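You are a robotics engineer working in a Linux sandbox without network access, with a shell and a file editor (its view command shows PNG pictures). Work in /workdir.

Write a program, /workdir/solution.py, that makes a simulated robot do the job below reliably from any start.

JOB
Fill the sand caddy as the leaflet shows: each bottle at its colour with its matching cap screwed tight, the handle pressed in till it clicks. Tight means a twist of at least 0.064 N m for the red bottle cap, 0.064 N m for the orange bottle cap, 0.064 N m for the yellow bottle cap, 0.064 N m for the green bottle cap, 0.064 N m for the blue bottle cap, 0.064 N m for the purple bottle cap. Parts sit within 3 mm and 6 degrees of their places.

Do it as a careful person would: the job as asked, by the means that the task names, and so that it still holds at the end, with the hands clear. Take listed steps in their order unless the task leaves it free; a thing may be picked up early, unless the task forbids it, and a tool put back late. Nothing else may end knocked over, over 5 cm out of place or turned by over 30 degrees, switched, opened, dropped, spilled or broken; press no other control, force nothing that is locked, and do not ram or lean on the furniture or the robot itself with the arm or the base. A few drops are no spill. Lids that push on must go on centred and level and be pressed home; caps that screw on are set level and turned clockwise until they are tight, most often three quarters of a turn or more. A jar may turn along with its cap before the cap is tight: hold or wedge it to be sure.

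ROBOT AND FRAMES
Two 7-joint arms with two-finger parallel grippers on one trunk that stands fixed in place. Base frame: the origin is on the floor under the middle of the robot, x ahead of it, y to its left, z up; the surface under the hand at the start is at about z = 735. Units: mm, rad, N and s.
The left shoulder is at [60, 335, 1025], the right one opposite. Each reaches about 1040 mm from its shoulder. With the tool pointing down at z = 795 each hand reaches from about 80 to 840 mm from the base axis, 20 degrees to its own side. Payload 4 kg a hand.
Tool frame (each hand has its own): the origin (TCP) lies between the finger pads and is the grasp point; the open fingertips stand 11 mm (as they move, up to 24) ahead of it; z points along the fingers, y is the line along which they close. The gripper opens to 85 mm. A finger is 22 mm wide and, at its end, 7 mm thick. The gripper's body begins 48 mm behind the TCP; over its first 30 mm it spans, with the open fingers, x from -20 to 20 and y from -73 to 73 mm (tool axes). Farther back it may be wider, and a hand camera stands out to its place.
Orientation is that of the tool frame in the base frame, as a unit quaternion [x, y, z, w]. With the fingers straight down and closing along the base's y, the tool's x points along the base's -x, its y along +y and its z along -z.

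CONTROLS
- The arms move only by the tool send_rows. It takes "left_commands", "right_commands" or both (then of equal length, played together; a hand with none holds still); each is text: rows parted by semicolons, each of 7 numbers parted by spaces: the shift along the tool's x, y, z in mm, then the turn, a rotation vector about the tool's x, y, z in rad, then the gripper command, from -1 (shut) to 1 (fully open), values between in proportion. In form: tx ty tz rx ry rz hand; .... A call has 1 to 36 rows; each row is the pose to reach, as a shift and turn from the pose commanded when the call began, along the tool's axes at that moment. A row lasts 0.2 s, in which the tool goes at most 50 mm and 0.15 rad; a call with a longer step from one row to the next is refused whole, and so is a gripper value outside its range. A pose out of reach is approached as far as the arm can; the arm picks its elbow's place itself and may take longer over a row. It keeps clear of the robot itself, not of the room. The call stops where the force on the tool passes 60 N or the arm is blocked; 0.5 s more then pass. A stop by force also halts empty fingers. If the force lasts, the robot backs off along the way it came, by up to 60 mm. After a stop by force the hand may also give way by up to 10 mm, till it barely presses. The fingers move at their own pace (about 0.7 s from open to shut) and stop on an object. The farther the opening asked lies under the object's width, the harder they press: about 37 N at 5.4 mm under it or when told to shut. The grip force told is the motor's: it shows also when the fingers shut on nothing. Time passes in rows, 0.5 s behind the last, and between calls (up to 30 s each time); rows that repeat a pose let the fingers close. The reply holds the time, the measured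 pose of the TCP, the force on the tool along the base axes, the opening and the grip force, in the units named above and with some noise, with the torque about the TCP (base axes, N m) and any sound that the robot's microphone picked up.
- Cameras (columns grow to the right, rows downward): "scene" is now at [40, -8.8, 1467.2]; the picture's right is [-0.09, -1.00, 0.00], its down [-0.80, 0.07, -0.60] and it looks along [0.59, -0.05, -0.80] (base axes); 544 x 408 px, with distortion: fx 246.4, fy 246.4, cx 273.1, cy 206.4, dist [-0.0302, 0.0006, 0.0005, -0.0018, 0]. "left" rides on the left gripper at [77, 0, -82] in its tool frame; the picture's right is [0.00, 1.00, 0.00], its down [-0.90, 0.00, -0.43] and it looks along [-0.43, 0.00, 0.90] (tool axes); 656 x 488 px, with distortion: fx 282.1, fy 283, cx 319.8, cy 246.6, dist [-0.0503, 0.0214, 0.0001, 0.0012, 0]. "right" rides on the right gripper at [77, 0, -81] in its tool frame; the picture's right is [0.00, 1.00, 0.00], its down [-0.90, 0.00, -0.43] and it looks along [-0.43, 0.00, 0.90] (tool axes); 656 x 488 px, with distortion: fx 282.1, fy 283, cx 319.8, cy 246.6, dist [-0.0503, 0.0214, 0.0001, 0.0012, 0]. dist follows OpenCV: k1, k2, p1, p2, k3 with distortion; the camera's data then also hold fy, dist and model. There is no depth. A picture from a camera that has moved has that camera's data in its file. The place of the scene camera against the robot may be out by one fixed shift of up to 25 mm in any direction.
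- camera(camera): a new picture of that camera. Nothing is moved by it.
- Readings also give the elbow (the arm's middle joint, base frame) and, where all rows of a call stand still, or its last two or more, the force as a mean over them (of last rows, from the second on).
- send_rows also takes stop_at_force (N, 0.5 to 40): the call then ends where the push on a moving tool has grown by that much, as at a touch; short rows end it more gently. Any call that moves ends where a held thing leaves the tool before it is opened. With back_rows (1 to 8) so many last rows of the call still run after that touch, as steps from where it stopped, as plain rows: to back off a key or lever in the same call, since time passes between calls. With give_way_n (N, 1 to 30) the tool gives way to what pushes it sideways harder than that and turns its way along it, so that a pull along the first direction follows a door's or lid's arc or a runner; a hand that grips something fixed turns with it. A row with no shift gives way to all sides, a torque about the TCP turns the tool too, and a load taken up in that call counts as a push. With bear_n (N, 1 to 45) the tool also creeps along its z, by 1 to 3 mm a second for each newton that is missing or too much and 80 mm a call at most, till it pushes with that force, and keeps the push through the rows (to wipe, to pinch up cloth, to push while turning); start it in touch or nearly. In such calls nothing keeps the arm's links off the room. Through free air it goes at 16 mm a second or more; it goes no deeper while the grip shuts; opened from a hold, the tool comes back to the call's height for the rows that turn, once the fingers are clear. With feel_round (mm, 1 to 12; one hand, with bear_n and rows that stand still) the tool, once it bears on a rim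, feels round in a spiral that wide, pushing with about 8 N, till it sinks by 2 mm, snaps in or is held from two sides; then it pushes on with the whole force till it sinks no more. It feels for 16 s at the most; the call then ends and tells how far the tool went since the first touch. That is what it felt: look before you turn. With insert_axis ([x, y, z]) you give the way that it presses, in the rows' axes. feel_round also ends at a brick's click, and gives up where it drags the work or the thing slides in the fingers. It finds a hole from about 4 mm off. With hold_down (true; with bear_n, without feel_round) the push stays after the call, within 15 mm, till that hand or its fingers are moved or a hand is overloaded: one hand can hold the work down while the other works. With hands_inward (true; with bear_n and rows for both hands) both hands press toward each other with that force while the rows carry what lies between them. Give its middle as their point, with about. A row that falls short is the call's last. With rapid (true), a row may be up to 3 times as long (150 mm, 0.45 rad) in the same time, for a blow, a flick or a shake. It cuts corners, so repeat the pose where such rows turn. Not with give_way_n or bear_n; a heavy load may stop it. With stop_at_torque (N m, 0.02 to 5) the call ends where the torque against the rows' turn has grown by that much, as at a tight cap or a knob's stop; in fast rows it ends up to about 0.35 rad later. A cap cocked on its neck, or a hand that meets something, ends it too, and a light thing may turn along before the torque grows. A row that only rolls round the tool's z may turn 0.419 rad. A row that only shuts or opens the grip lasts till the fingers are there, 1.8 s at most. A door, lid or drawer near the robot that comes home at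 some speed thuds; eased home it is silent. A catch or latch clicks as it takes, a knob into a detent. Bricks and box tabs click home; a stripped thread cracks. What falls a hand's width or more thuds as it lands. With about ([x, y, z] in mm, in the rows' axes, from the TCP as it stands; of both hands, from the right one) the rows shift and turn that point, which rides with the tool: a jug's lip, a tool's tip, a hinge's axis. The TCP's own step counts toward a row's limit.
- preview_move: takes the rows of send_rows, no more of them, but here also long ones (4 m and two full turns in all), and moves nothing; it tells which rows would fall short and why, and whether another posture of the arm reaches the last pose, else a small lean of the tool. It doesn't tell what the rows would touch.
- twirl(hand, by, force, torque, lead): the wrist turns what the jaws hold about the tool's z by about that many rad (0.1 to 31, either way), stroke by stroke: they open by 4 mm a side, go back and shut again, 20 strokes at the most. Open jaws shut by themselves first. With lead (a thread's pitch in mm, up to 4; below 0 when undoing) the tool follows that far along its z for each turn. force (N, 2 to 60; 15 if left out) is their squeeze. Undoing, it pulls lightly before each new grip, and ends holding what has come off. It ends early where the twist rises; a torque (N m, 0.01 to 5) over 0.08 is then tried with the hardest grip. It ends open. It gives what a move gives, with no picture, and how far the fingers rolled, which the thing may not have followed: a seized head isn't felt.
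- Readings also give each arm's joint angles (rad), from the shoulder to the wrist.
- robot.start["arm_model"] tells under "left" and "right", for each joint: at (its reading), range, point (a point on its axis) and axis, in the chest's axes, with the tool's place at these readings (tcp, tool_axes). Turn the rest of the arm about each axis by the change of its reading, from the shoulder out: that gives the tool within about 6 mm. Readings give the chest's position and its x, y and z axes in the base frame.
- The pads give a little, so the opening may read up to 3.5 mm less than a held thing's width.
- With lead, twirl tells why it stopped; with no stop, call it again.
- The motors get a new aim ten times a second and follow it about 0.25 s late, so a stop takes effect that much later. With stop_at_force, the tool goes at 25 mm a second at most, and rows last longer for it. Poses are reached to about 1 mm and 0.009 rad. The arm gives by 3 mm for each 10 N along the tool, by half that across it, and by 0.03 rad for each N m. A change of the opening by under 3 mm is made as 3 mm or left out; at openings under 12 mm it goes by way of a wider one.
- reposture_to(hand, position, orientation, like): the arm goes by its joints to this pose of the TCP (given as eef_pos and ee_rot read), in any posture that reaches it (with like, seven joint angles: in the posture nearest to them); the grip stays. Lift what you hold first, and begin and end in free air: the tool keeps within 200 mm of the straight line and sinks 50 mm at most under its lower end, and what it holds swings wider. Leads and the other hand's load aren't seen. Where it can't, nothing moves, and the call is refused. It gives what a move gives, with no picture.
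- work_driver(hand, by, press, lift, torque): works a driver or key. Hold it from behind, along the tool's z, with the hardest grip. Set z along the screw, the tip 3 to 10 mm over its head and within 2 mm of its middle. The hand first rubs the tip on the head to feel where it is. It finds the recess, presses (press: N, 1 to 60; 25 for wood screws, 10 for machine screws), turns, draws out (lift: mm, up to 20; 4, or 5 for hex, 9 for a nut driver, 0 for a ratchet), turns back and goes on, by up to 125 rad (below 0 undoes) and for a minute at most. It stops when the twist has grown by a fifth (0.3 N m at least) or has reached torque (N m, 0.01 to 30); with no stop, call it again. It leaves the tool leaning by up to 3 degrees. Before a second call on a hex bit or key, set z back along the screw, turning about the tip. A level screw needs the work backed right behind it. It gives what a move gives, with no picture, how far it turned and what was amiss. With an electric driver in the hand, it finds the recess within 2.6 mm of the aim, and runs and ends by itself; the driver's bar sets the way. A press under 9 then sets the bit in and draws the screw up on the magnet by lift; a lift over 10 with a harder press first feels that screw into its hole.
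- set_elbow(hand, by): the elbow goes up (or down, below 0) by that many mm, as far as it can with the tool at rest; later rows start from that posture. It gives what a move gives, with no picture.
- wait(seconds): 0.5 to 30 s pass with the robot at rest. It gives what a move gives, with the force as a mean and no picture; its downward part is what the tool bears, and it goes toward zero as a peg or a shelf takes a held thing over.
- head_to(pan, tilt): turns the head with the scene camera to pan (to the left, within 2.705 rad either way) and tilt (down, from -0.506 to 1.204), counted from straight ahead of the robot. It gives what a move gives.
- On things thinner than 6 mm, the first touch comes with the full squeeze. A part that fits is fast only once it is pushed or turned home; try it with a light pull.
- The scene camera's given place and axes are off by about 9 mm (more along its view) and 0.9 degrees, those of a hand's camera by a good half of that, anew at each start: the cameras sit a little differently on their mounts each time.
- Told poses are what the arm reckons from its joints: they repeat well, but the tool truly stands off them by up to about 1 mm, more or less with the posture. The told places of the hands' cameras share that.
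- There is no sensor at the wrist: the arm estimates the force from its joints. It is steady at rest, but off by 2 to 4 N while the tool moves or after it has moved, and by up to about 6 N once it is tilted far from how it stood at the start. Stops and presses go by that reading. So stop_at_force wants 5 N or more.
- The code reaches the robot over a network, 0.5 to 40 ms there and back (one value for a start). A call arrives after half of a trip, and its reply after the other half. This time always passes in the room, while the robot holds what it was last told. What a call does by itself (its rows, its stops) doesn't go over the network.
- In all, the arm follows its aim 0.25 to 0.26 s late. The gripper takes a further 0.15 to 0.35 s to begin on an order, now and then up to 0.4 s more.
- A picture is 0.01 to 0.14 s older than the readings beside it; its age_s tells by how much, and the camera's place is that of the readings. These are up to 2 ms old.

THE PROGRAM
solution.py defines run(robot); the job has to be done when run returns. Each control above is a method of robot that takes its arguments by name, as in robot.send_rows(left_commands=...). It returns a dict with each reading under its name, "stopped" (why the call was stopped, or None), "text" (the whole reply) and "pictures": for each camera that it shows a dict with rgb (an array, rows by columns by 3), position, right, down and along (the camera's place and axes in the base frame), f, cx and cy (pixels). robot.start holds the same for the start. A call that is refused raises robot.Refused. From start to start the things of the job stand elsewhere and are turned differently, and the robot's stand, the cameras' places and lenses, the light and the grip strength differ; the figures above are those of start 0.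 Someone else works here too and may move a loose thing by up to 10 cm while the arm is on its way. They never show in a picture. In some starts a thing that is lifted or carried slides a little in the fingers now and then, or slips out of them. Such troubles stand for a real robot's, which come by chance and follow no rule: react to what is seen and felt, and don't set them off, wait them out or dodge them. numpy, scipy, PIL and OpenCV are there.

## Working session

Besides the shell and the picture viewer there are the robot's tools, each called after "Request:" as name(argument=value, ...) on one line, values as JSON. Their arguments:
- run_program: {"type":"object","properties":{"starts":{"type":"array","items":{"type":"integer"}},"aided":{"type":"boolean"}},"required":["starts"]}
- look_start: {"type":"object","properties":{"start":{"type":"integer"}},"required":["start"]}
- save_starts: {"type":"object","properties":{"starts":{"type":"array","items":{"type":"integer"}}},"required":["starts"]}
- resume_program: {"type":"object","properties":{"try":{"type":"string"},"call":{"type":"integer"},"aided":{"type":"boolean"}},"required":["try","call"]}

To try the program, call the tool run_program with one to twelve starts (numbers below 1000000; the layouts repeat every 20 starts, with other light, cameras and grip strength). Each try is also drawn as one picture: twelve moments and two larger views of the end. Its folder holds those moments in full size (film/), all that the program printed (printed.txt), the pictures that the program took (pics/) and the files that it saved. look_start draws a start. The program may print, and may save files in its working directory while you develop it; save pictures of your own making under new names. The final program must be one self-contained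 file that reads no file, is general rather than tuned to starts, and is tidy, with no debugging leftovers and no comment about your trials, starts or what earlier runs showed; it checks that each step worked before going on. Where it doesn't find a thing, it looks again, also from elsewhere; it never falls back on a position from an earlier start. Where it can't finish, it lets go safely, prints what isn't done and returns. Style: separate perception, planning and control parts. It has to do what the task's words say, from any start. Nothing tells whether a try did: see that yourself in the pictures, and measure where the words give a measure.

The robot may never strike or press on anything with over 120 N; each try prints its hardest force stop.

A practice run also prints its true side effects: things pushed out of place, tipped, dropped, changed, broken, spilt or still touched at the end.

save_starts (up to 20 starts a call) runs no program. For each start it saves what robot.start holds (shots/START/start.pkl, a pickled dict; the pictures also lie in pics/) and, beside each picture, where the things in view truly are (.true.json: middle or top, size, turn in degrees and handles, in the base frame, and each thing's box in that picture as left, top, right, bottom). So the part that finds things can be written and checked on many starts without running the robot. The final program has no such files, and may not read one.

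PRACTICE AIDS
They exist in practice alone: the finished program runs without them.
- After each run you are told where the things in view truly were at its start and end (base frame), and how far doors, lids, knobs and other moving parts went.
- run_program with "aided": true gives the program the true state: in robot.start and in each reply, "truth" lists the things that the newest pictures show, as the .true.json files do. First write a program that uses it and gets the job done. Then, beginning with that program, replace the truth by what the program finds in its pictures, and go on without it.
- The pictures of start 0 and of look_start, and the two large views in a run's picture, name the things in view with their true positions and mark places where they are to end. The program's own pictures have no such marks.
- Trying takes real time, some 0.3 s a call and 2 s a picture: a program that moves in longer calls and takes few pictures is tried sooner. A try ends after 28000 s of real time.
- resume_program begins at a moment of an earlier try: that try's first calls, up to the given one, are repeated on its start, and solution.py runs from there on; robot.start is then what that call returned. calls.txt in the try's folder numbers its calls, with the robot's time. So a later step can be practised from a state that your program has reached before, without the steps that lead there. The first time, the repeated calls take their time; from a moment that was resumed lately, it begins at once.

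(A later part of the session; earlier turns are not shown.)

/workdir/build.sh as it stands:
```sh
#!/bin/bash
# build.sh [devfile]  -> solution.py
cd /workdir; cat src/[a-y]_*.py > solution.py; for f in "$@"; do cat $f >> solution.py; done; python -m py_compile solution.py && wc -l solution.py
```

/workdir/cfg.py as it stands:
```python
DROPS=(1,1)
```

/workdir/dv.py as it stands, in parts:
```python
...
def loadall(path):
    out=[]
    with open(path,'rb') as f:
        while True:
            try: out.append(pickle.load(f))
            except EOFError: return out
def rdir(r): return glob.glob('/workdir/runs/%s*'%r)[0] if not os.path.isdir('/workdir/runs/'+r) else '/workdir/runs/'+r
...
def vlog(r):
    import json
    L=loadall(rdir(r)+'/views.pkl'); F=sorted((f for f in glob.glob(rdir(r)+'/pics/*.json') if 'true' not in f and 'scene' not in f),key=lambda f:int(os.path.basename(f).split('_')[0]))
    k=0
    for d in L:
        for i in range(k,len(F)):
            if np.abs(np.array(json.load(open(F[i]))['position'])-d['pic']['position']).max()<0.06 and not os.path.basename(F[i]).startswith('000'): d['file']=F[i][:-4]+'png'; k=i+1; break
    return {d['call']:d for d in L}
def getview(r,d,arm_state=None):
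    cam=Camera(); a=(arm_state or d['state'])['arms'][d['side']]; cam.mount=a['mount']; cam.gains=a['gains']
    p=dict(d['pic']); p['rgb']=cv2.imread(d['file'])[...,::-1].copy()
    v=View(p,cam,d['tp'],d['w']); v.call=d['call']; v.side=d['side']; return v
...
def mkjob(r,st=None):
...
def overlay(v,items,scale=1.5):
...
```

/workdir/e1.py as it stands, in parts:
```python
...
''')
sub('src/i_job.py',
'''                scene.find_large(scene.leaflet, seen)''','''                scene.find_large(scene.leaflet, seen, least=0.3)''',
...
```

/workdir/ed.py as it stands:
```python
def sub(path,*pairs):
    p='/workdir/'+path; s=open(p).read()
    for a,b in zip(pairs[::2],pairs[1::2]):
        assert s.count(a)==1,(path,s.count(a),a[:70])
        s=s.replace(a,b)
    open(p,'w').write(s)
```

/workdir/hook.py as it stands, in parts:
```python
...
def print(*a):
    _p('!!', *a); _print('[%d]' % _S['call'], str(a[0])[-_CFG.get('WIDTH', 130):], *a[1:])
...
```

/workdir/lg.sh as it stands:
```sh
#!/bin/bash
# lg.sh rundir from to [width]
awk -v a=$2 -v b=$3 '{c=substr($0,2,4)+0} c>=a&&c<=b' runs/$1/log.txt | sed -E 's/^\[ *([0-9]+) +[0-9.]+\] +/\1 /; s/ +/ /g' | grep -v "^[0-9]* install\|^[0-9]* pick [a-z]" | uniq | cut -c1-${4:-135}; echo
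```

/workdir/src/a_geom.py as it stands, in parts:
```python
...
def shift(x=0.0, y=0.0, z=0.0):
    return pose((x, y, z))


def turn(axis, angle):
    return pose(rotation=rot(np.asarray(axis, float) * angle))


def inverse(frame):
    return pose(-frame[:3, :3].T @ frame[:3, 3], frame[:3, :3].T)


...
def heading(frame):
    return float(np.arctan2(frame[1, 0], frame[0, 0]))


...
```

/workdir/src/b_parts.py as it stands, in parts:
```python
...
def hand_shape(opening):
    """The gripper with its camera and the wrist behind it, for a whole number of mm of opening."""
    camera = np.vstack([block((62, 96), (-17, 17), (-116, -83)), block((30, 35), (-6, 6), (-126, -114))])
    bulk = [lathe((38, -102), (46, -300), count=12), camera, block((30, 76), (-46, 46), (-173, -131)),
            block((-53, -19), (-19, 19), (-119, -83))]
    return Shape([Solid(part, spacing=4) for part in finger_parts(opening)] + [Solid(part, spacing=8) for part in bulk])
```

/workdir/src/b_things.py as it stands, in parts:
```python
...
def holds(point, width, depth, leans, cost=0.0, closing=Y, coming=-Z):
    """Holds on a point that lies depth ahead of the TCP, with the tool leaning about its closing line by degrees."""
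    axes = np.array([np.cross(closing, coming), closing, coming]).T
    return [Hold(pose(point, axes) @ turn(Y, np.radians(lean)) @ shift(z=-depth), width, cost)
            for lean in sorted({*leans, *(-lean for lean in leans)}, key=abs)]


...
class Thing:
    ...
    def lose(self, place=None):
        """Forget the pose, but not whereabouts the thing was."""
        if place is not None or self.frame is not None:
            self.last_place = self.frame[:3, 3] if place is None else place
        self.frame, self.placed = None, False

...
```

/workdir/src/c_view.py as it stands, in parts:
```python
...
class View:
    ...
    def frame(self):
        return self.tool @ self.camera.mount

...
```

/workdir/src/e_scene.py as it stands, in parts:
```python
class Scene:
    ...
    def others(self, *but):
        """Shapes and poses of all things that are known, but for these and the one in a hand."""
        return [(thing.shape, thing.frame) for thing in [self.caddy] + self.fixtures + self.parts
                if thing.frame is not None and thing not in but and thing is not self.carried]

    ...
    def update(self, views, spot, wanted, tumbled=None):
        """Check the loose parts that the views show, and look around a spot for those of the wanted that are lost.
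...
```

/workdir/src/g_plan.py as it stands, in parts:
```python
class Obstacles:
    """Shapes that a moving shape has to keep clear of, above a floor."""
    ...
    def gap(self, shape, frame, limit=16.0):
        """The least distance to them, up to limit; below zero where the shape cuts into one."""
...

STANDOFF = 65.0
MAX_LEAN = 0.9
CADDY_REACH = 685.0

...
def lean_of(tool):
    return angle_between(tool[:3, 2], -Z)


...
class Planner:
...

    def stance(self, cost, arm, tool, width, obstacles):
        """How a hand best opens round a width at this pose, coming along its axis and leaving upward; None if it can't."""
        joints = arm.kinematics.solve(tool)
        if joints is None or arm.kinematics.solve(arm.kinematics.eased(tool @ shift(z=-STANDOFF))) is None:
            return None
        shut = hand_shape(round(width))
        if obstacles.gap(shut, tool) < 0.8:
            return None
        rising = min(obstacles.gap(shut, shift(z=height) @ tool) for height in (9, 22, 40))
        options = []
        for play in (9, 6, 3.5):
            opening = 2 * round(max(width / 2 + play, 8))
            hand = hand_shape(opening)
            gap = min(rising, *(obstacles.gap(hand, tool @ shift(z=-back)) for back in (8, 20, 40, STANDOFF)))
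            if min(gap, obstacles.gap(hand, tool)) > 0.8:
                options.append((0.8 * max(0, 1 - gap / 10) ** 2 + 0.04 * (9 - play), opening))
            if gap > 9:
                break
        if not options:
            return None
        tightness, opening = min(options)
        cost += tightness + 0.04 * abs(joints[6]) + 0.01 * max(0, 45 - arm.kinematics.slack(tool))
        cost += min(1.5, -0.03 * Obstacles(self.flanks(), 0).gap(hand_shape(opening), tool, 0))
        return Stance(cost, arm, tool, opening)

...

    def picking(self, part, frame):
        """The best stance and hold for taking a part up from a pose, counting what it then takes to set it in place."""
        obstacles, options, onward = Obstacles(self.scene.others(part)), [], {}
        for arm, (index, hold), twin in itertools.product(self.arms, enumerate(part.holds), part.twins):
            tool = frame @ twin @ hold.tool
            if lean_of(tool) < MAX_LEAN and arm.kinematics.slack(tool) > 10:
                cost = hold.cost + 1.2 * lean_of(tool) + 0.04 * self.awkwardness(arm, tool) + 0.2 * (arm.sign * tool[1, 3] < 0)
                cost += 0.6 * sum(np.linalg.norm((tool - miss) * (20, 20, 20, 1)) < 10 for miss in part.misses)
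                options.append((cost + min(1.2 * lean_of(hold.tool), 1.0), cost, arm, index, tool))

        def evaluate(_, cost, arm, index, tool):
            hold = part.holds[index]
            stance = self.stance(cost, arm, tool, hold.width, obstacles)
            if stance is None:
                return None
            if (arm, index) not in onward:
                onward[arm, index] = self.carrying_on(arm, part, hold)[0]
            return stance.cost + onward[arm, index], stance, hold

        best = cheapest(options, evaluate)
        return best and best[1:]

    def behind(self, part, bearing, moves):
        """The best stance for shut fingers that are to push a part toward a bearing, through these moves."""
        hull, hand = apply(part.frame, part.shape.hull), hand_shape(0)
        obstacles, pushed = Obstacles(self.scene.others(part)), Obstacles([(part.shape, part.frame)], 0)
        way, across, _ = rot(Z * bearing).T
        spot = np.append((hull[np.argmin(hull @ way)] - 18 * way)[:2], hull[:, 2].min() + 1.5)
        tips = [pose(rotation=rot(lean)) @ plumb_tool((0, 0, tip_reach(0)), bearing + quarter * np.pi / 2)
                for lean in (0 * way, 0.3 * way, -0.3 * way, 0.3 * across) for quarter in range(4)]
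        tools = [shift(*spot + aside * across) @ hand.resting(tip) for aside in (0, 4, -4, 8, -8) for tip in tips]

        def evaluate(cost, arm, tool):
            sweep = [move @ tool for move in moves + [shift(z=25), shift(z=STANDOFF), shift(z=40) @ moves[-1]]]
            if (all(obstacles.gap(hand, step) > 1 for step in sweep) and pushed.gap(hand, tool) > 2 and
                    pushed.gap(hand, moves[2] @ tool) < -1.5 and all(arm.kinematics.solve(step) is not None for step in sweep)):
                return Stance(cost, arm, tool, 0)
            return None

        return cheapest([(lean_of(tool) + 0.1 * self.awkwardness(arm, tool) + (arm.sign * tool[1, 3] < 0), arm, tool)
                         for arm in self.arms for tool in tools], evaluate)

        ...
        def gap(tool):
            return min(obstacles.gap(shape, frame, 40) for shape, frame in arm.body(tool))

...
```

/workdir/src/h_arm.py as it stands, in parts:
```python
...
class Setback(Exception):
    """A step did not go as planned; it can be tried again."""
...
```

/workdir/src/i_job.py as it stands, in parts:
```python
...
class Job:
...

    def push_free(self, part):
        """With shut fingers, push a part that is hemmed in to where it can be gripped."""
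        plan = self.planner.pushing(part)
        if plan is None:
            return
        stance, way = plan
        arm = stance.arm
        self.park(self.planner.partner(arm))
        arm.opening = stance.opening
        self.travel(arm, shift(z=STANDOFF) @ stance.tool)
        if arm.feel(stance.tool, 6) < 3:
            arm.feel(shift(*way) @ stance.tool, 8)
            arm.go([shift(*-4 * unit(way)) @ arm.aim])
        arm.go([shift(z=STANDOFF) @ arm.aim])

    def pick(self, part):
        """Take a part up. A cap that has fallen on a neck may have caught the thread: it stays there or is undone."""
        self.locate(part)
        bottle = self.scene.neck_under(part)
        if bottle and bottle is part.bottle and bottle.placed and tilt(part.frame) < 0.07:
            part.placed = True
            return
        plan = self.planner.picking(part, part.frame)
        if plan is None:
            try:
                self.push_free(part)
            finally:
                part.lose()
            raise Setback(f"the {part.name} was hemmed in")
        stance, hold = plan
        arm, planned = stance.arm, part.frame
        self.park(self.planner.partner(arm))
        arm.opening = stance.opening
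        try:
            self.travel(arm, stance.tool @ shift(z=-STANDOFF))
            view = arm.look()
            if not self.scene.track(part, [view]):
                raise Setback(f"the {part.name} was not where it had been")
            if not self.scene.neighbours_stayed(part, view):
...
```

Request:
run_program(starts=[210,211,213,214,216,219], aided=true)

```text
start 210: the program ran to its end; ended at 1284 s after 500 calls; force stops 0; side effects: none; picture: runs/026_start210/film.png
truly, at the start (base frame, mm): sand caddy middle [566.0, -14.0, 749.0], turned -82.0 degrees; red sand bottle middle [682.0, 263.0, 782.0], turned -36.0 degrees; orange sand bottle middle [536.0, 143.0, 782.0], turned -66.0 degrees; yellow sand bottle middle [595.0, 257.0, 782.0], turned -90.0 degrees; green sand bottle middle [673.0, 173.0, 782.0], turned -90.0 degrees; blue sand bottle middle [485.0, 233.0, 782.0], turned 19.0 degrees; purple sand bottle middle [595.0, 173.0, 782.0], turned -90.0 degrees; white sand funnel middle [697.0, -172.0, 776.0], turned 99.0 degrees; pink sand spoon middle [670.0, -250.0, 797.0], turned -90.0 degrees; teal sand brush middle [670.0, -290.0, 799.0], turned -90.0 degrees; red bottle cap middle [529.0, -272.0, 753.0], turned -134.0 degrees; orange bottle cap middle [597.0, -335.0, 753.0], turned -3.0 degrees; yellow bottle cap middle [607.0, -219.0, 753.0], turned 28.0 degrees; green bottle cap middle [532.0, -199.0, 753.0], turned 24.0 degrees; blue bottle cap middle [524.0, -346.0, 753.0], turned 17.0 degrees; purple bottle cap middle [630.0, -290.0, 753.0], turned -93.0 degrees
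truly, at the end (base frame, mm): sand caddy middle [546.0, 6.0, 749.0], turned -83.0 degrees; red sand bottle middle [590.0, 78.0, 780.0], turned 6.0 degrees; orange sand bottle middle [597.0, 13.0, 780.0], turned -83.0 degrees; yellow sand bottle middle [605.0, -53.0, 780.0], turned -83.0 degrees; green sand bottle middle [487.0, 66.0, 780.0], turned -82.0 degrees; blue sand bottle middle [494.0, 0.0, 780.0], turned 7.0 degrees; purple sand bottle middle [501.0, -65.0, 780.0], turned -173.0 degrees; white sand funnel middle [539.0, 73.0, 773.0], turned 120.0 degrees; pink sand spoon middle [551.0, -45.0, 791.0], turned -83.0 degrees; teal sand brush middle [556.0, -79.0, 793.0], turned 74.0 degrees; red bottle cap middle [590.0, 78.0, 812.0], turned -98.0 degrees; orange bottle cap middle [597.0, 13.0, 812.0], turned -26.0 degrees; yellow bottle cap middle [605.0, -53.0, 812.0], turned 35.0 degrees; green bottle cap middle [487.0, 66.0, 812.0], turned 47.0 degrees; blue bottle cap middle [494.0, 0.0, 812.0], turned 54.0 degrees; purple bottle cap middle [501.0, -65.0, 812.0], turned -71.0 degrees
[223] Trying to put in the green bottle: the green bottle left the left hand.
[365] Trying to put in the brush: the brush left the right hand.
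[386] Trying to put in the brush: the fingers missed the brush.
[500] The caddy is filled.

start 211: the program ran to its end; ended at 1229 s after 489 calls; force stops 0; side effects: none; picture: runs/026_start211/film.png
truly, at the start (base frame, mm): sand caddy middle [715.0, -134.0, 749.0], turned -102.0 degrees; red sand bottle middle [782.0, 189.0, 782.0], turned 139.0 degrees; orange sand bottle middle [583.0, 101.0, 782.0], turned -105.0 degrees; yellow sand bottle middle [724.0, 164.0, 782.0], turned 176.0 degrees; green sand bottle middle [755.0, 105.0, 782.0], turned -153.0 degrees; blue sand bottle middle [634.0, 144.0, 782.0], turned 99.0 degrees; purple sand bottle middle [678.0, 71.0, 782.0], turned -96.0 degrees; white sand funnel middle [747.0, -297.0, 776.0], turned -117.0 degrees; pink sand spoon middle [770.0, -350.0, 797.0], turned -90.0 degrees; teal sand brush middle [770.0, -390.0, 799.0], turned -90.0 degrees; red bottle cap middle [615.0, -370.0, 753.0], turned -90.0 degrees; orange bottle cap middle [681.0, -436.0, 753.0], turned -90.0 degrees; yellow bottle cap middle [681.0, -304.0, 753.0], turned -90.0 degrees; green bottle cap middle [595.0, -285.0, 753.0], turned -138.0 degrees; blue bottle cap middle [634.0, -435.0, 753.0], turned -159.0 degrees; purple bottle cap middle [681.0, -370.0, 753.0], turned -90.0 degrees
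truly, at the end (base frame, mm): sand caddy middle [497.0, -72.0, 749.0], turned -122.0 degrees; red sand bottle middle [575.0, -43.0, 780.0], turned 150.0 degrees; orange sand bottle middle [541.0, -99.0, 780.0], turned -121.0 degrees; yellow sand bottle middle [507.0, -156.0, 780.0], turned 150.0 degrees; green sand bottle middle [487.0, 12.0, 780.0], turned 148.0 degrees; blue sand bottle middle [452.0, -45.0, 780.0], turned 60.0 degrees; purple sand bottle middle [418.0, -101.0, 780.0], turned -121.0 degrees; white sand funnel middle [532.0, -15.0, 773.0], turned -117.0 degrees; pink sand spoon middle [469.0, -116.0, 791.0], turned 57.0 degrees; teal sand brush middle [452.0, -145.0, 793.0], turned 28.0 degrees; red bottle cap middle [575.0, -43.0, 812.0], turned -60.0 degrees; orange bottle cap middle [541.0, -99.0, 812.0], turned -16.0 degrees; yellow bottle cap middle [507.0, -156.0, 812.0], turned -60.0 degrees; green bottle cap middle [487.0, 12.0, 812.0], turned -95.0 degrees; blue bottle cap middle [452.0, -45.0, 812.0], turned -54.0 degrees; purple bottle cap middle [418.0, -101.0, 812.0], turned -61.0 degrees
[296] Trying to put in the blue cap: the blue cap left the right hand.
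[427] Trying to put in the funnel: the funnel left the right hand.
[489] The caddy is filled.

start 213: the program ran to its end; ended at 1204 s after 484 calls; force stops 0; side effects: none; picture: runs/026_start213/film.png
truly, at the start (base frame, mm): sand caddy middle [552.0, -5.0, 749.0], turned 13.0 degrees; red sand bottle middle [706.0, 257.0, 782.0], turned -62.0 degrees; orange sand bottle middle [517.0, 173.0, 782.0], turned -90.0 degrees; yellow sand bottle middle [616.0, 263.0, 782.0], turned -25.0 degrees; green sand bottle middle [635.0, 177.0, 782.0], turned 143.0 degrees; blue sand bottle middle [560.0, 351.0, 752.0], turned 158.0 degrees; purple sand bottle middle [572.0, 199.0, 782.0], turned -57.0 degrees; white sand funnel middle [670.0, -195.0, 779.0], turned -90.0 degrees; pink sand spoon middle [670.0, -250.0, 797.0], turned -90.0 degrees; teal sand brush middle [670.0, -290.0, 799.0], turned -90.0 degrees; red bottle cap middle [508.0, -248.0, 753.0], turned -2.0 degrees; orange bottle cap middle [564.0, -363.0, 753.0], turned 17.0 degrees; yellow bottle cap middle [601.0, -216.0, 753.0], turned 15.0 degrees; green bottle cap middle [515.0, -204.0, 753.0], turned -90.0 degrees; blue bottle cap middle [515.0, -336.0, 753.0], turned -90.0 degrees; purple bottle cap middle [587.0, -262.0, 753.0], turned -4.0 degrees
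truly, at the end (base frame, mm): sand caddy middle [550.0, -6.0, 749.0], turned 11.0 degrees; red sand bottle middle [475.0, 33.0, 780.0], turned -170.0 degrees; orange sand bottle middle [540.0, 45.0, 780.0], turned -78.0 degrees; yellow sand bottle middle [605.0, 58.0, 780.0], turned 11.0 degrees; green sand bottle middle [494.0, -69.0, 780.0], turned 100.0 degrees; blue sand bottle middle [559.0, -57.0, 780.0], turned 10.0 degrees; purple sand bottle middle [624.0, -44.0, 780.0], turned 12.0 degrees; white sand funnel middle [485.0, -17.0, 773.0], turned -35.0 degrees; teal sand brush middle [634.0, 10.0, 793.0], turned -124.0 degrees; red bottle cap middle [475.0, 33.0, 812.0], turned -7.0 degrees; orange bottle cap middle [540.0, 45.0, 812.0], turned 58.0 degrees; yellow bottle cap middle [605.0, 58.0, 812.0], turned 10.0 degrees; green bottle cap middle [494.0, -69.0, 812.0], turned -80.0 degrees; blue bottle cap middle [559.0, -57.0, 812.0], turned -64.0 degrees; purple bottle cap middle [624.0, -44.0, 812.0], turned 9.0 degrees; carrying handle middle [550.0, -6.0, 807.0], turned -170.0 degrees
[89] Trying to put in the orange bottle: the orange bottle left the left hand.
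[427] Trying to put in the handle: the handle left the left hand.
[484] The caddy is filled.

start 214: the program ran to its end; ended at 1289 s after 511 calls; force stops 0; side effects: none; picture: runs/026_start214/film.png
truly, at the start (base frame, mm): sand caddy middle [576.0, -138.0, 749.0], turned -94.0 degrees; red sand bottle middle [650.0, 165.0, 782.0], turned 87.0 degrees; orange sand bottle middle [515.0, 55.0, 782.0], turned -123.0 degrees; yellow sand bottle middle [595.0, 157.0, 782.0], turned -90.0 degrees; green sand bottle middle [636.0, -5.0, 762.0], turned 175.0 degrees; blue sand bottle middle [491.0, 175.0, 782.0], turned 17.0 degrees; purple sand bottle middle [595.0, 73.0, 782.0], turned -90.0 degrees; white sand funnel middle [670.0, -295.0, 779.0], turned -90.0 degrees; pink sand spoon middle [670.0, -350.0, 797.0], turned -90.0 degrees; teal sand brush middle [670.0, -390.0, 799.0], turned -90.0 degrees; red bottle cap middle [515.0, -370.0, 753.0], turned -90.0 degrees; orange bottle cap middle [613.0, -453.0, 753.0], turned -70.0 degrees; yellow bottle cap middle [581.0, -304.0, 753.0], turned -90.0 degrees; green bottle cap middle [506.0, -276.0, 753.0], turned -99.0 degrees; blue bottle cap middle [537.0, -469.0, 753.0], turned -103.0 degrees; purple bottle cap middle [564.0, -384.0, 753.0], turned -35.0 degrees
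truly, at the end (base frame, mm): sand caddy middle [436.0, -117.0, 749.0], turned -111.0 degrees; red sand bottle middle [508.0, -75.0, 780.0], turned 68.0 degrees; orange sand bottle middle [484.0, -136.0, 780.0], turned 159.0 degrees; yellow sand bottle middle [461.0, -198.0, 780.0], turned -111.0 degrees; green sand bottle middle [411.0, -37.0, 780.0], turned -21.0 degrees; blue sand bottle middle [387.0, -99.0, 780.0], turned -21.0 degrees; purple sand bottle middle [364.0, -160.0, 780.0], turned -112.0 degrees; white sand funnel middle [461.0, -56.0, 773.0], turned -92.0 degrees; pink sand spoon middle [418.0, -166.0, 791.0], turned 66.0 degrees; teal sand brush middle [404.0, -198.0, 793.0], turned 17.0 degrees; red bottle cap middle [508.0, -75.0, 812.0], turned -68.0 degrees; orange bottle cap middle [484.0, -136.0, 812.0], turned -1.0 degrees; yellow bottle cap middle [461.0, -198.0, 812.0], turned -67.0 degrees; green bottle cap middle [411.0, -37.0, 812.0], turned -62.0 degrees; blue bottle cap middle [387.0, -99.0, 812.0], turned -49.0 degrees; purple bottle cap middle [364.0, -160.0, 812.0], turned -12.0 degrees
[112] Trying to put in the orange bottle: something near the orange bottle has been moved.
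[267] Trying to put in the blue bottle: the blue bottle left the left hand.
[451] Trying to put in the funnel: the funnel left the right hand.
[511] The caddy is filled.

start 216: the program ran to its end; ended at 797 s after 318 calls; force stops 0; side effects: none; picture: runs/026_start216/film.png
truly, at the start (base frame, mm): sand caddy middle [593.0, -9.0, 749.0], turned 95.0 degrees; red sand bottle middle [677.0, 245.0, 782.0], turned -53.0 degrees; orange sand bottle middle [497.0, 190.0, 782.0], turned 150.0 degrees; yellow sand bottle middle [579.0, 293.0, 782.0], turned -178.0 degrees; green sand bottle middle [672.0, 176.0, 782.0], turned 174.0 degrees; blue sand bottle middle [498.0, 254.0, 782.0], turned -44.0 degrees; purple sand bottle middle [566.0, 156.0, 782.0], turned -78.0 degrees; white sand funnel middle [646.0, -188.0, 776.0], turned 122.0 degrees; pink sand spoon middle [670.0, -250.0, 797.0], turned -90.0 degrees; teal sand brush middle [670.0, -290.0, 799.0], turned -90.0 degrees; red bottle cap middle [515.0, -270.0, 753.0], turned -90.0 degrees; orange bottle cap middle [581.0, -336.0, 753.0], turned -90.0 degrees; yellow bottle cap middle [581.0, -204.0, 753.0], turned -90.0 degrees; green bottle cap middle [489.0, -193.0, 753.0], turned -154.0 degrees; blue bottle cap middle [528.0, -352.0, 753.0], turned -168.0 degrees; purple bottle cap middle [608.0, -259.0, 753.0], turned 114.0 degrees
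truly, at the end (base frame, mm): sand caddy middle [533.0, -9.0, 749.0], turned 94.0 degrees; red sand bottle middle [486.0, -79.0, 780.0], turned -177.0 degrees; orange sand bottle middle [482.0, -13.0, 780.0], turned -176.0 degrees; yellow sand bottle middle [477.0, 52.0, 780.0], turned -176.0 degrees; green sand bottle middle [672.0, 176.0, 782.0], turned 174.0 degrees; blue sand bottle middle [498.0, 254.0, 782.0], turned -44.0 degrees; purple sand bottle middle [566.0, 156.0, 782.0], turned -78.0 degrees; white sand funnel middle [646.0, -188.0, 776.0], turned 122.0 degrees; pink sand spoon middle [670.0, -250.0, 797.0], turned -90.0 degrees; teal sand brush middle [670.0, -290.0, 799.0], turned -90.0 degrees; red bottle cap middle [486.0, -79.0, 812.0], turned -72.0 degrees; orange bottle cap middle [501.0, -45.0, 772.0], turned -72.0 degrees; yellow bottle cap middle [581.0, -204.0, 753.0], turned -90.0 degrees; green bottle cap middle [489.0, -193.0, 753.0], turned -154.0 degrees; blue bottle cap middle [528.0, -352.0, 753.0], turned -168.0 degrees; purple bottle cap middle [608.0, -259.0, 753.0], turned 114.0 degrees
[96] Trying to put in the red bottle: the red bottle left the left hand.
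[194] Trying to put in the orange cap: the orange cap left the right hand.
[207] Trying to put in the orange cap: the orange cap was hemmed in.
[218] Trying to put in the orange cap: the orange cap was hemmed in.
[229] Trying to put in the orange cap: the orange cap was hemmed in.
[240] Trying to put in the orange cap: the orange cap was hemmed in.
[251] Trying to put in the orange cap: the orange cap was hemmed in.
[262] Trying to put in the orange cap: the orange cap was hemmed in.
[273] Trying to put in the orange cap: the orange cap was hemmed in.
[284] Trying to put in the orange cap: the orange cap was hemmed in.
[295] Trying to put in the orange cap: the orange cap was hemmed in.
[306] Trying to put in the orange cap: the orange cap was hemmed in.
[317] Trying to put in the orange cap: the orange cap was hemmed in.
[318] Gave up: could not put in the orange cap.
[318] : orange cap, yellow cap, green bottle, blue bottle, purple bottle, green cap, blue cap, purple cap, brush, spoon, funnel, handle.

start 219: the program ran to its end; ended at 1256 s after 508 calls; force stops 0; side effects: none; picture: runs/026_start219/film.png
truly, at the start (base frame, mm): sand caddy middle [534.0, -28.0, 749.0], turned -105.0 degrees; red sand bottle middle [673.0, 257.0, 782.0], turned -90.0 degrees; orange sand bottle middle [517.0, 173.0, 782.0], turned -90.0 degrees; yellow sand bottle middle [582.0, 283.0, 782.0], turned -33.0 degrees; green sand bottle middle [650.0, 176.0, 782.0], turned -93.0 degrees; blue sand bottle middle [489.0, 232.0, 782.0], turned -51.0 degrees; purple sand bottle middle [579.0, 214.0, 782.0], turned 171.0 degrees; white sand funnel middle [722.0, -218.0, 752.0], turned -47.0 degrees; pink sand spoon middle [670.0, -250.0, 797.0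], turned -90.0 degrees; teal sand brush middle [670.0, -290.0, 799.0], turned -90.0 degrees; red bottle cap middle [515.0, -270.0, 753.0], turned -90.0 degrees; orange bottle cap middle [593.0, -349.0, 753.0], turned 134.0 degrees; yellow bottle cap middle [606.0, -226.0, 753.0], turned -112.0 degrees; green bottle cap middle [515.0, -204.0, 753.0], turned -90.0 degrees; blue bottle cap middle [515.0, -336.0, 753.0], turned -90.0 degrees; purple bottle cap middle [607.0, -289.0, 753.0], turned -25.0 degrees
truly, at the end (base frame, mm): sand caddy middle [533.0, -26.0, 749.0], turned -107.0 degrees; red sand bottle middle [602.0, 22.0, 780.0], turned -106.0 degrees; orange sand bottle middle [582.0, -42.0, 780.0], turned -107.0 degrees; yellow sand bottle middle [563.0, -105.0, 780.0], turned -16.0 degrees; green sand bottle middle [502.0, 52.0, 780.0], turned -107.0 degrees; blue sand bottle middle [483.0, -11.0, 780.0], turned -17.0 degrees; purple sand bottle middle [463.0, -74.0, 780.0], turned 165.0 degrees; white sand funnel middle [553.0, 37.0, 773.0], turned 28.0 degrees; pink sand spoon middle [518.0, -76.0, 791.0], turned -106.0 degrees; teal sand brush middle [507.0, -108.0, 793.0], turned -122.0 degrees; red bottle cap middle [602.0, 22.0, 812.0], turned -76.0 degrees; orange bottle cap middle [582.0, -42.0, 812.0], turned 162.0 degrees; yellow bottle cap middle [563.0, -105.0, 812.0], turned -114.0 degrees; green bottle cap middle [502.0, 52.0, 812.0], turned -61.0 degrees; blue bottle cap middle [483.0, -11.0, 812.0], turned -47.0 degrees; purple bottle cap middle [463.0, -74.0, 812.0], turned 15.0 degrees
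[287] Trying to put in the purple cap: the purple cap left the right hand.
[394] Trying to put in the funnel: the funnel left the left hand.
[508] The caddy is filled.
```

```bash
cd /workdir && ./lg.sh 026_start216 190 208 150; cat > q1.py <<'EOF'
from dv import *
r='026_start216'
V=vlog(r); ks=[k for k in V if 196<=k<=207]
st=loadall(rdir(r)+'/states.pkl')[-1]
j=mkjob(r,st); s=j.scene; cap=j.by['orange cap']
views=[getview(r,V[k]) for k in ks]
s.update(views,np.array([500,-45,770.]),[cap],cap)
print(cap.frame, inverse(s.caddy.frame)@cap.frame)
pickle.dump(cap.frame,open('/tmp/capf.pkl','wb'))
ob=Obstacles(s.others(cap))
for hi in range(0,7):
    h=cap.holds[hi]; out=[]
    for a in np.arange(0,360,2):
        tool=cap.frame@turn(Z,np.radians(a))@h.tool
        out.append((min(ob.gap(hand_shape(29),tool),min(ob.gap(hand_shape(36),tool@shift(z=-b)) for b in (0,8,20,40))),a))
    print(hi,np.degrees(lean_of(h.tool)).round(),[(round(float(g),1),int(a)) for g,a in sorted(out)[::-1][:4]])
cv2.imwrite('o.png',np.hstack([overlay(v,[(cap.shape,cap.frame)],1) for v in views[:2]]))
EOF
OMP_NUM_THREADS=1 python q1.py
```

```text
190 grip -> width 28.8 force 40.8
191 set_in right <right [481.6 -12.3 836.4] lean0 o46 c0.3>
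192 FORCED DROP orange cap [481.5 -12.3 866.3]
194 !! Trying to put in the orange cap: the orange cap left the right hand.
207 survey -> [502.1 -44.7 865.3] hints () cpu1.8
207 picking -> None cpu1.1
207 !! Trying to put in the orange cap: the orange cap was hemmed in.

[[  1.     0.    -0.   501.4 ]
 [ -0.     1.     0.   -44.53]
 [  0.    -0.     1.   762.25]
 [  0.     0.     0.     1.  ]] [[ -0.07   1.    -0.   -33.63]
 [ -1.    -0.07  -0.    34.6 ]
 [ -0.     0.     1.    27.25]
 [  0.     0.     0.     1.  ]]
0 0.0 [(0.8, 86), (0.4, 266), (0.3, 268), (0.3, 264)]
1 12.0 [(-1.7, 110), (-1.7, 112), (-1.8, 252), (-2.0, 108)]
2 12.0 [(-1.4, 290), (-1.5, 74), (-1.8, 76), (-2.2, 72)]
3 24.0 [(-2.0, 248), (-2.4, 246), (-2.9, 250), (-3.0, 116)]
4 24.0 [(-2.9, 296), (-3.0, 68), (-3.0, 70), (-3.1, 294)]
5 40.0 [(-3.4, 246), (-3.6, 244), (-3.6, 250), (-3.6, 248)]
6 40.0 [(-3.4, 298), (-3.4, 296), (-3.4, 300), (-3.6, 68)]
```

View /workdir/o.png

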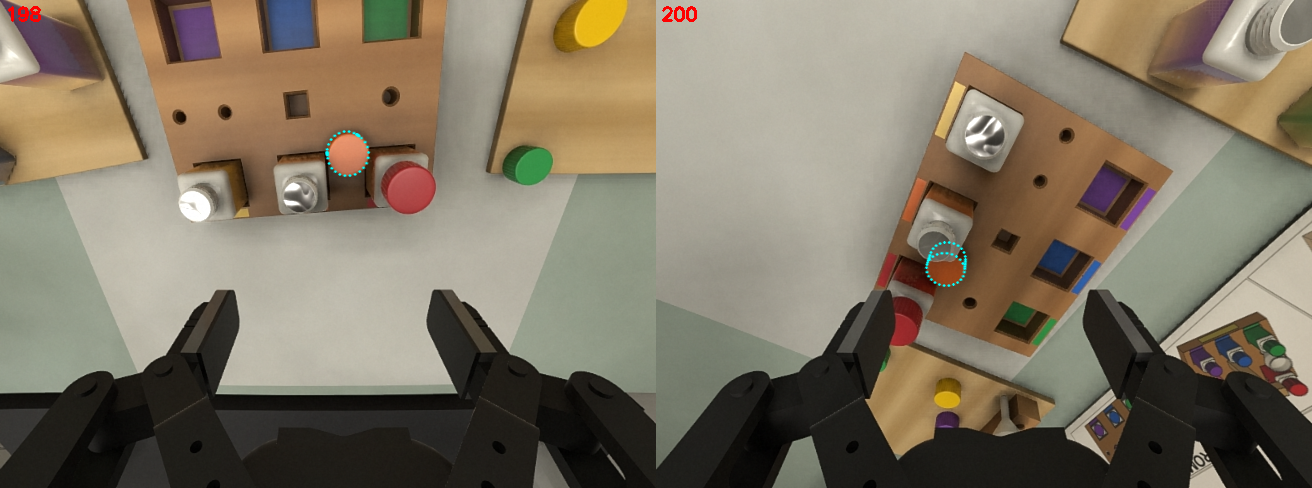

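```bash
cd /workdir && cat > /tmp/p.py <<'EOF'
from ed import sub
sub('src/g_plan.py',
'''    def stance(self, cost, arm, tool, width, obstacles):''',
'''    def stance(self, cost, arm, tool, width, obstacles, clearance=CLEARANCE):''',
'''        if obstacles.gap(shut, tool) < 0.8:''',
'''        if obstacles.gap(shut, tool) < clearance:''',
'''obstacles.gap(hand, tool)) > 0.8:''',
'''obstacles.gap(hand, tool)) > clearance:''',
'''STANDOFF = 65.0
''',
'''STANDOFF = 65.0
CLEARANCE = 0.8
''',
'''    def picking(self, part, frame):''',
'''    def picking(self, part, frame, clearance=CLEARANCE):''',
'''            stance = self.stance(cost, arm, tool, hold.width, obstacles)
            if stance is None:
                return None
            if (arm, index)''',
'''            stance = self.stance(cost, arm, tool, hold.width, obstacles, clearance)
            if stance is None:
                return None
            if (arm, index)''',
'''    def behind(self, part, bearing, moves):''',
'''    def squeezing_in(self, part):
        """A picking on which the hand may brush what stands around; a round part is taken square to the rows of bottles."""
        roll = heading(inverse(part.frame) @ self.scene.caddy.frame) if len(part.twins) > 4 else 0
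        return self.picking(part, part.frame @ turn(Z, roll), -2.0)

    def behind(self, part, bearing, moves):''')
sub('src/i_job.py',
'''    def push_free(self, part):
        """With shut fingers, push a part that is hemmed in to where it can be gripped."""
        plan = self.planner.pushing(part)
        if plan is None:
            return
        stance, way = plan
        arm = stance.arm
''',
'''    def push(self, stance, way):
        """Come down with shut fingers and push what lies before them."""
        arm = stance.arm
''',
'''    def pick(self, part):
''',
'''    def make_room(self, part):
        """Push a part that is hemmed in to where it can be gripped; where that can't be done, returns a tight picking."""
        pushing = self.planner.pushing(part)
        plan = None if pushing else self.planner.squeezing_in(part)
        if plan:
            return plan
        try:
            if pushing:
                self.push(*pushing)
        finally:
            part.lose()
        raise Setback(f"the {part.name} was hemmed in")

    def pick(self, part):
''',
'''        plan = self.planner.picking(part, part.frame)
        if plan is None:
            try:
                self.push_free(part)
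            finally:
                part.lose()
            raise Setback(f"the {part.name} was hemmed in")
        stance, hold = plan
''',
'''        stance, hold = self.planner.picking(part, part.frame) or self.make_room(part)
''')
EOF
PYTHONPATH=. python /tmp/p.py && ./build.sh hook.py && grep -n "install orange cap" runs/026_start216/log.txt | head -3; printf "RESUME=('026_start216',196)\nONLY=['orange cap']\n" > cfg.py
```

```text
2410 solution.py
113:[ 184  432.3] install orange cap
123:[ 196  450.9] install orange cap
128:[ 207  474.4] install orange cap
```

Request:
resume_program(try="026_start216", call=196, aided=true)

```text
start 216: the program ran to its end; ended at 588 s after 40 calls; force stops 0; side effects: none; picture: runs/027_start216/film.png
truly, at the start (base frame, mm): sand caddy middle [593.0, -9.0, 749.0], turned 95.0 degrees; red sand bottle middle [677.0, 245.0, 782.0], turned -53.0 degrees; orange sand bottle middle [497.0, 190.0, 782.0], turned 150.0 degrees; yellow sand bottle middle [579.0, 293.0, 782.0], turned -178.0 degrees; green sand bottle middle [672.0, 176.0, 782.0], turned 174.0 degrees; blue sand bottle middle [498.0, 254.0, 782.0], turned -44.0 degrees; purple sand bottle middle [566.0, 156.0, 782.0], turned -78.0 degrees; white sand funnel middle [646.0, -188.0, 776.0], turned 122.0 degrees; pink sand spoon middle [670.0, -250.0, 797.0], turned -90.0 degrees; teal sand brush middle [670.0, -290.0, 799.0], turned -90.0 degrees; red bottle cap middle [515.0, -270.0, 753.0], turned -90.0 degrees; orange bottle cap middle [581.0, -336.0, 753.0], turned -90.0 degrees; yellow bottle cap middle [581.0, -204.0, 753.0], turned -90.0 degrees; green bottle cap middle [489.0, -193.0, 753.0], turned -154.0 degrees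; blue bottle cap middle [528.0, -352.0, 753.0], turned -168.0 degrees; purple bottle cap middle [608.0, -259.0, 753.0], turned 114.0 degrees
truly, at the end (base frame, mm): sand caddy middle [533.0, -10.0, 749.0], turned 93.0 degrees; red sand bottle middle [485.0, -79.0, 780.0], turned -178.0 degrees; orange sand bottle middle [481.0, -13.0, 780.0], turned -176.0 degrees; yellow sand bottle middle [478.0, 53.0, 780.0], turned -177.0 degrees; green sand bottle middle [672.0, 176.0, 782.0], turned 174.0 degrees; blue sand bottle middle [498.0, 254.0, 782.0], turned -44.0 degrees; purple sand bottle middle [566.0, 156.0, 782.0], turned -78.0 degrees; white sand funnel middle [646.0, -188.0, 776.0], turned 122.0 degrees; pink sand spoon middle [670.0, -250.0, 797.0], turned -90.0 degrees; teal sand brush middle [670.0, -290.0, 799.0], turned -90.0 degrees; red bottle cap middle [485.0, -79.0, 812.0], turned -73.0 degrees; orange bottle cap middle [481.0, -13.0, 812.0], turned -148.0 degrees; yellow bottle cap middle [581.0, -204.0, 753.0], turned -90.0 degrees; green bottle cap middle [489.0, -193.0, 753.0], turned -154.0 degrees; blue bottle cap middle [528.0, -352.0, 753.0], turned -168.0 degrees; purple bottle cap middle [608.0, -259.0, 753.0], turned 114.0 degrees
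[236] The caddy is filled.
```

```bash
cd /workdir && : > cfg.py && cp -r src bak/src_028 && ./build.sh && python unused.py && cp solution.py bak/solution_028.py && grep -c "truth\|pickle\|workdir" solution.py
```

```text
2255 solution.py
unused local response part
unused attr weights
unused attr weights
undefined set() longest 139
0
```

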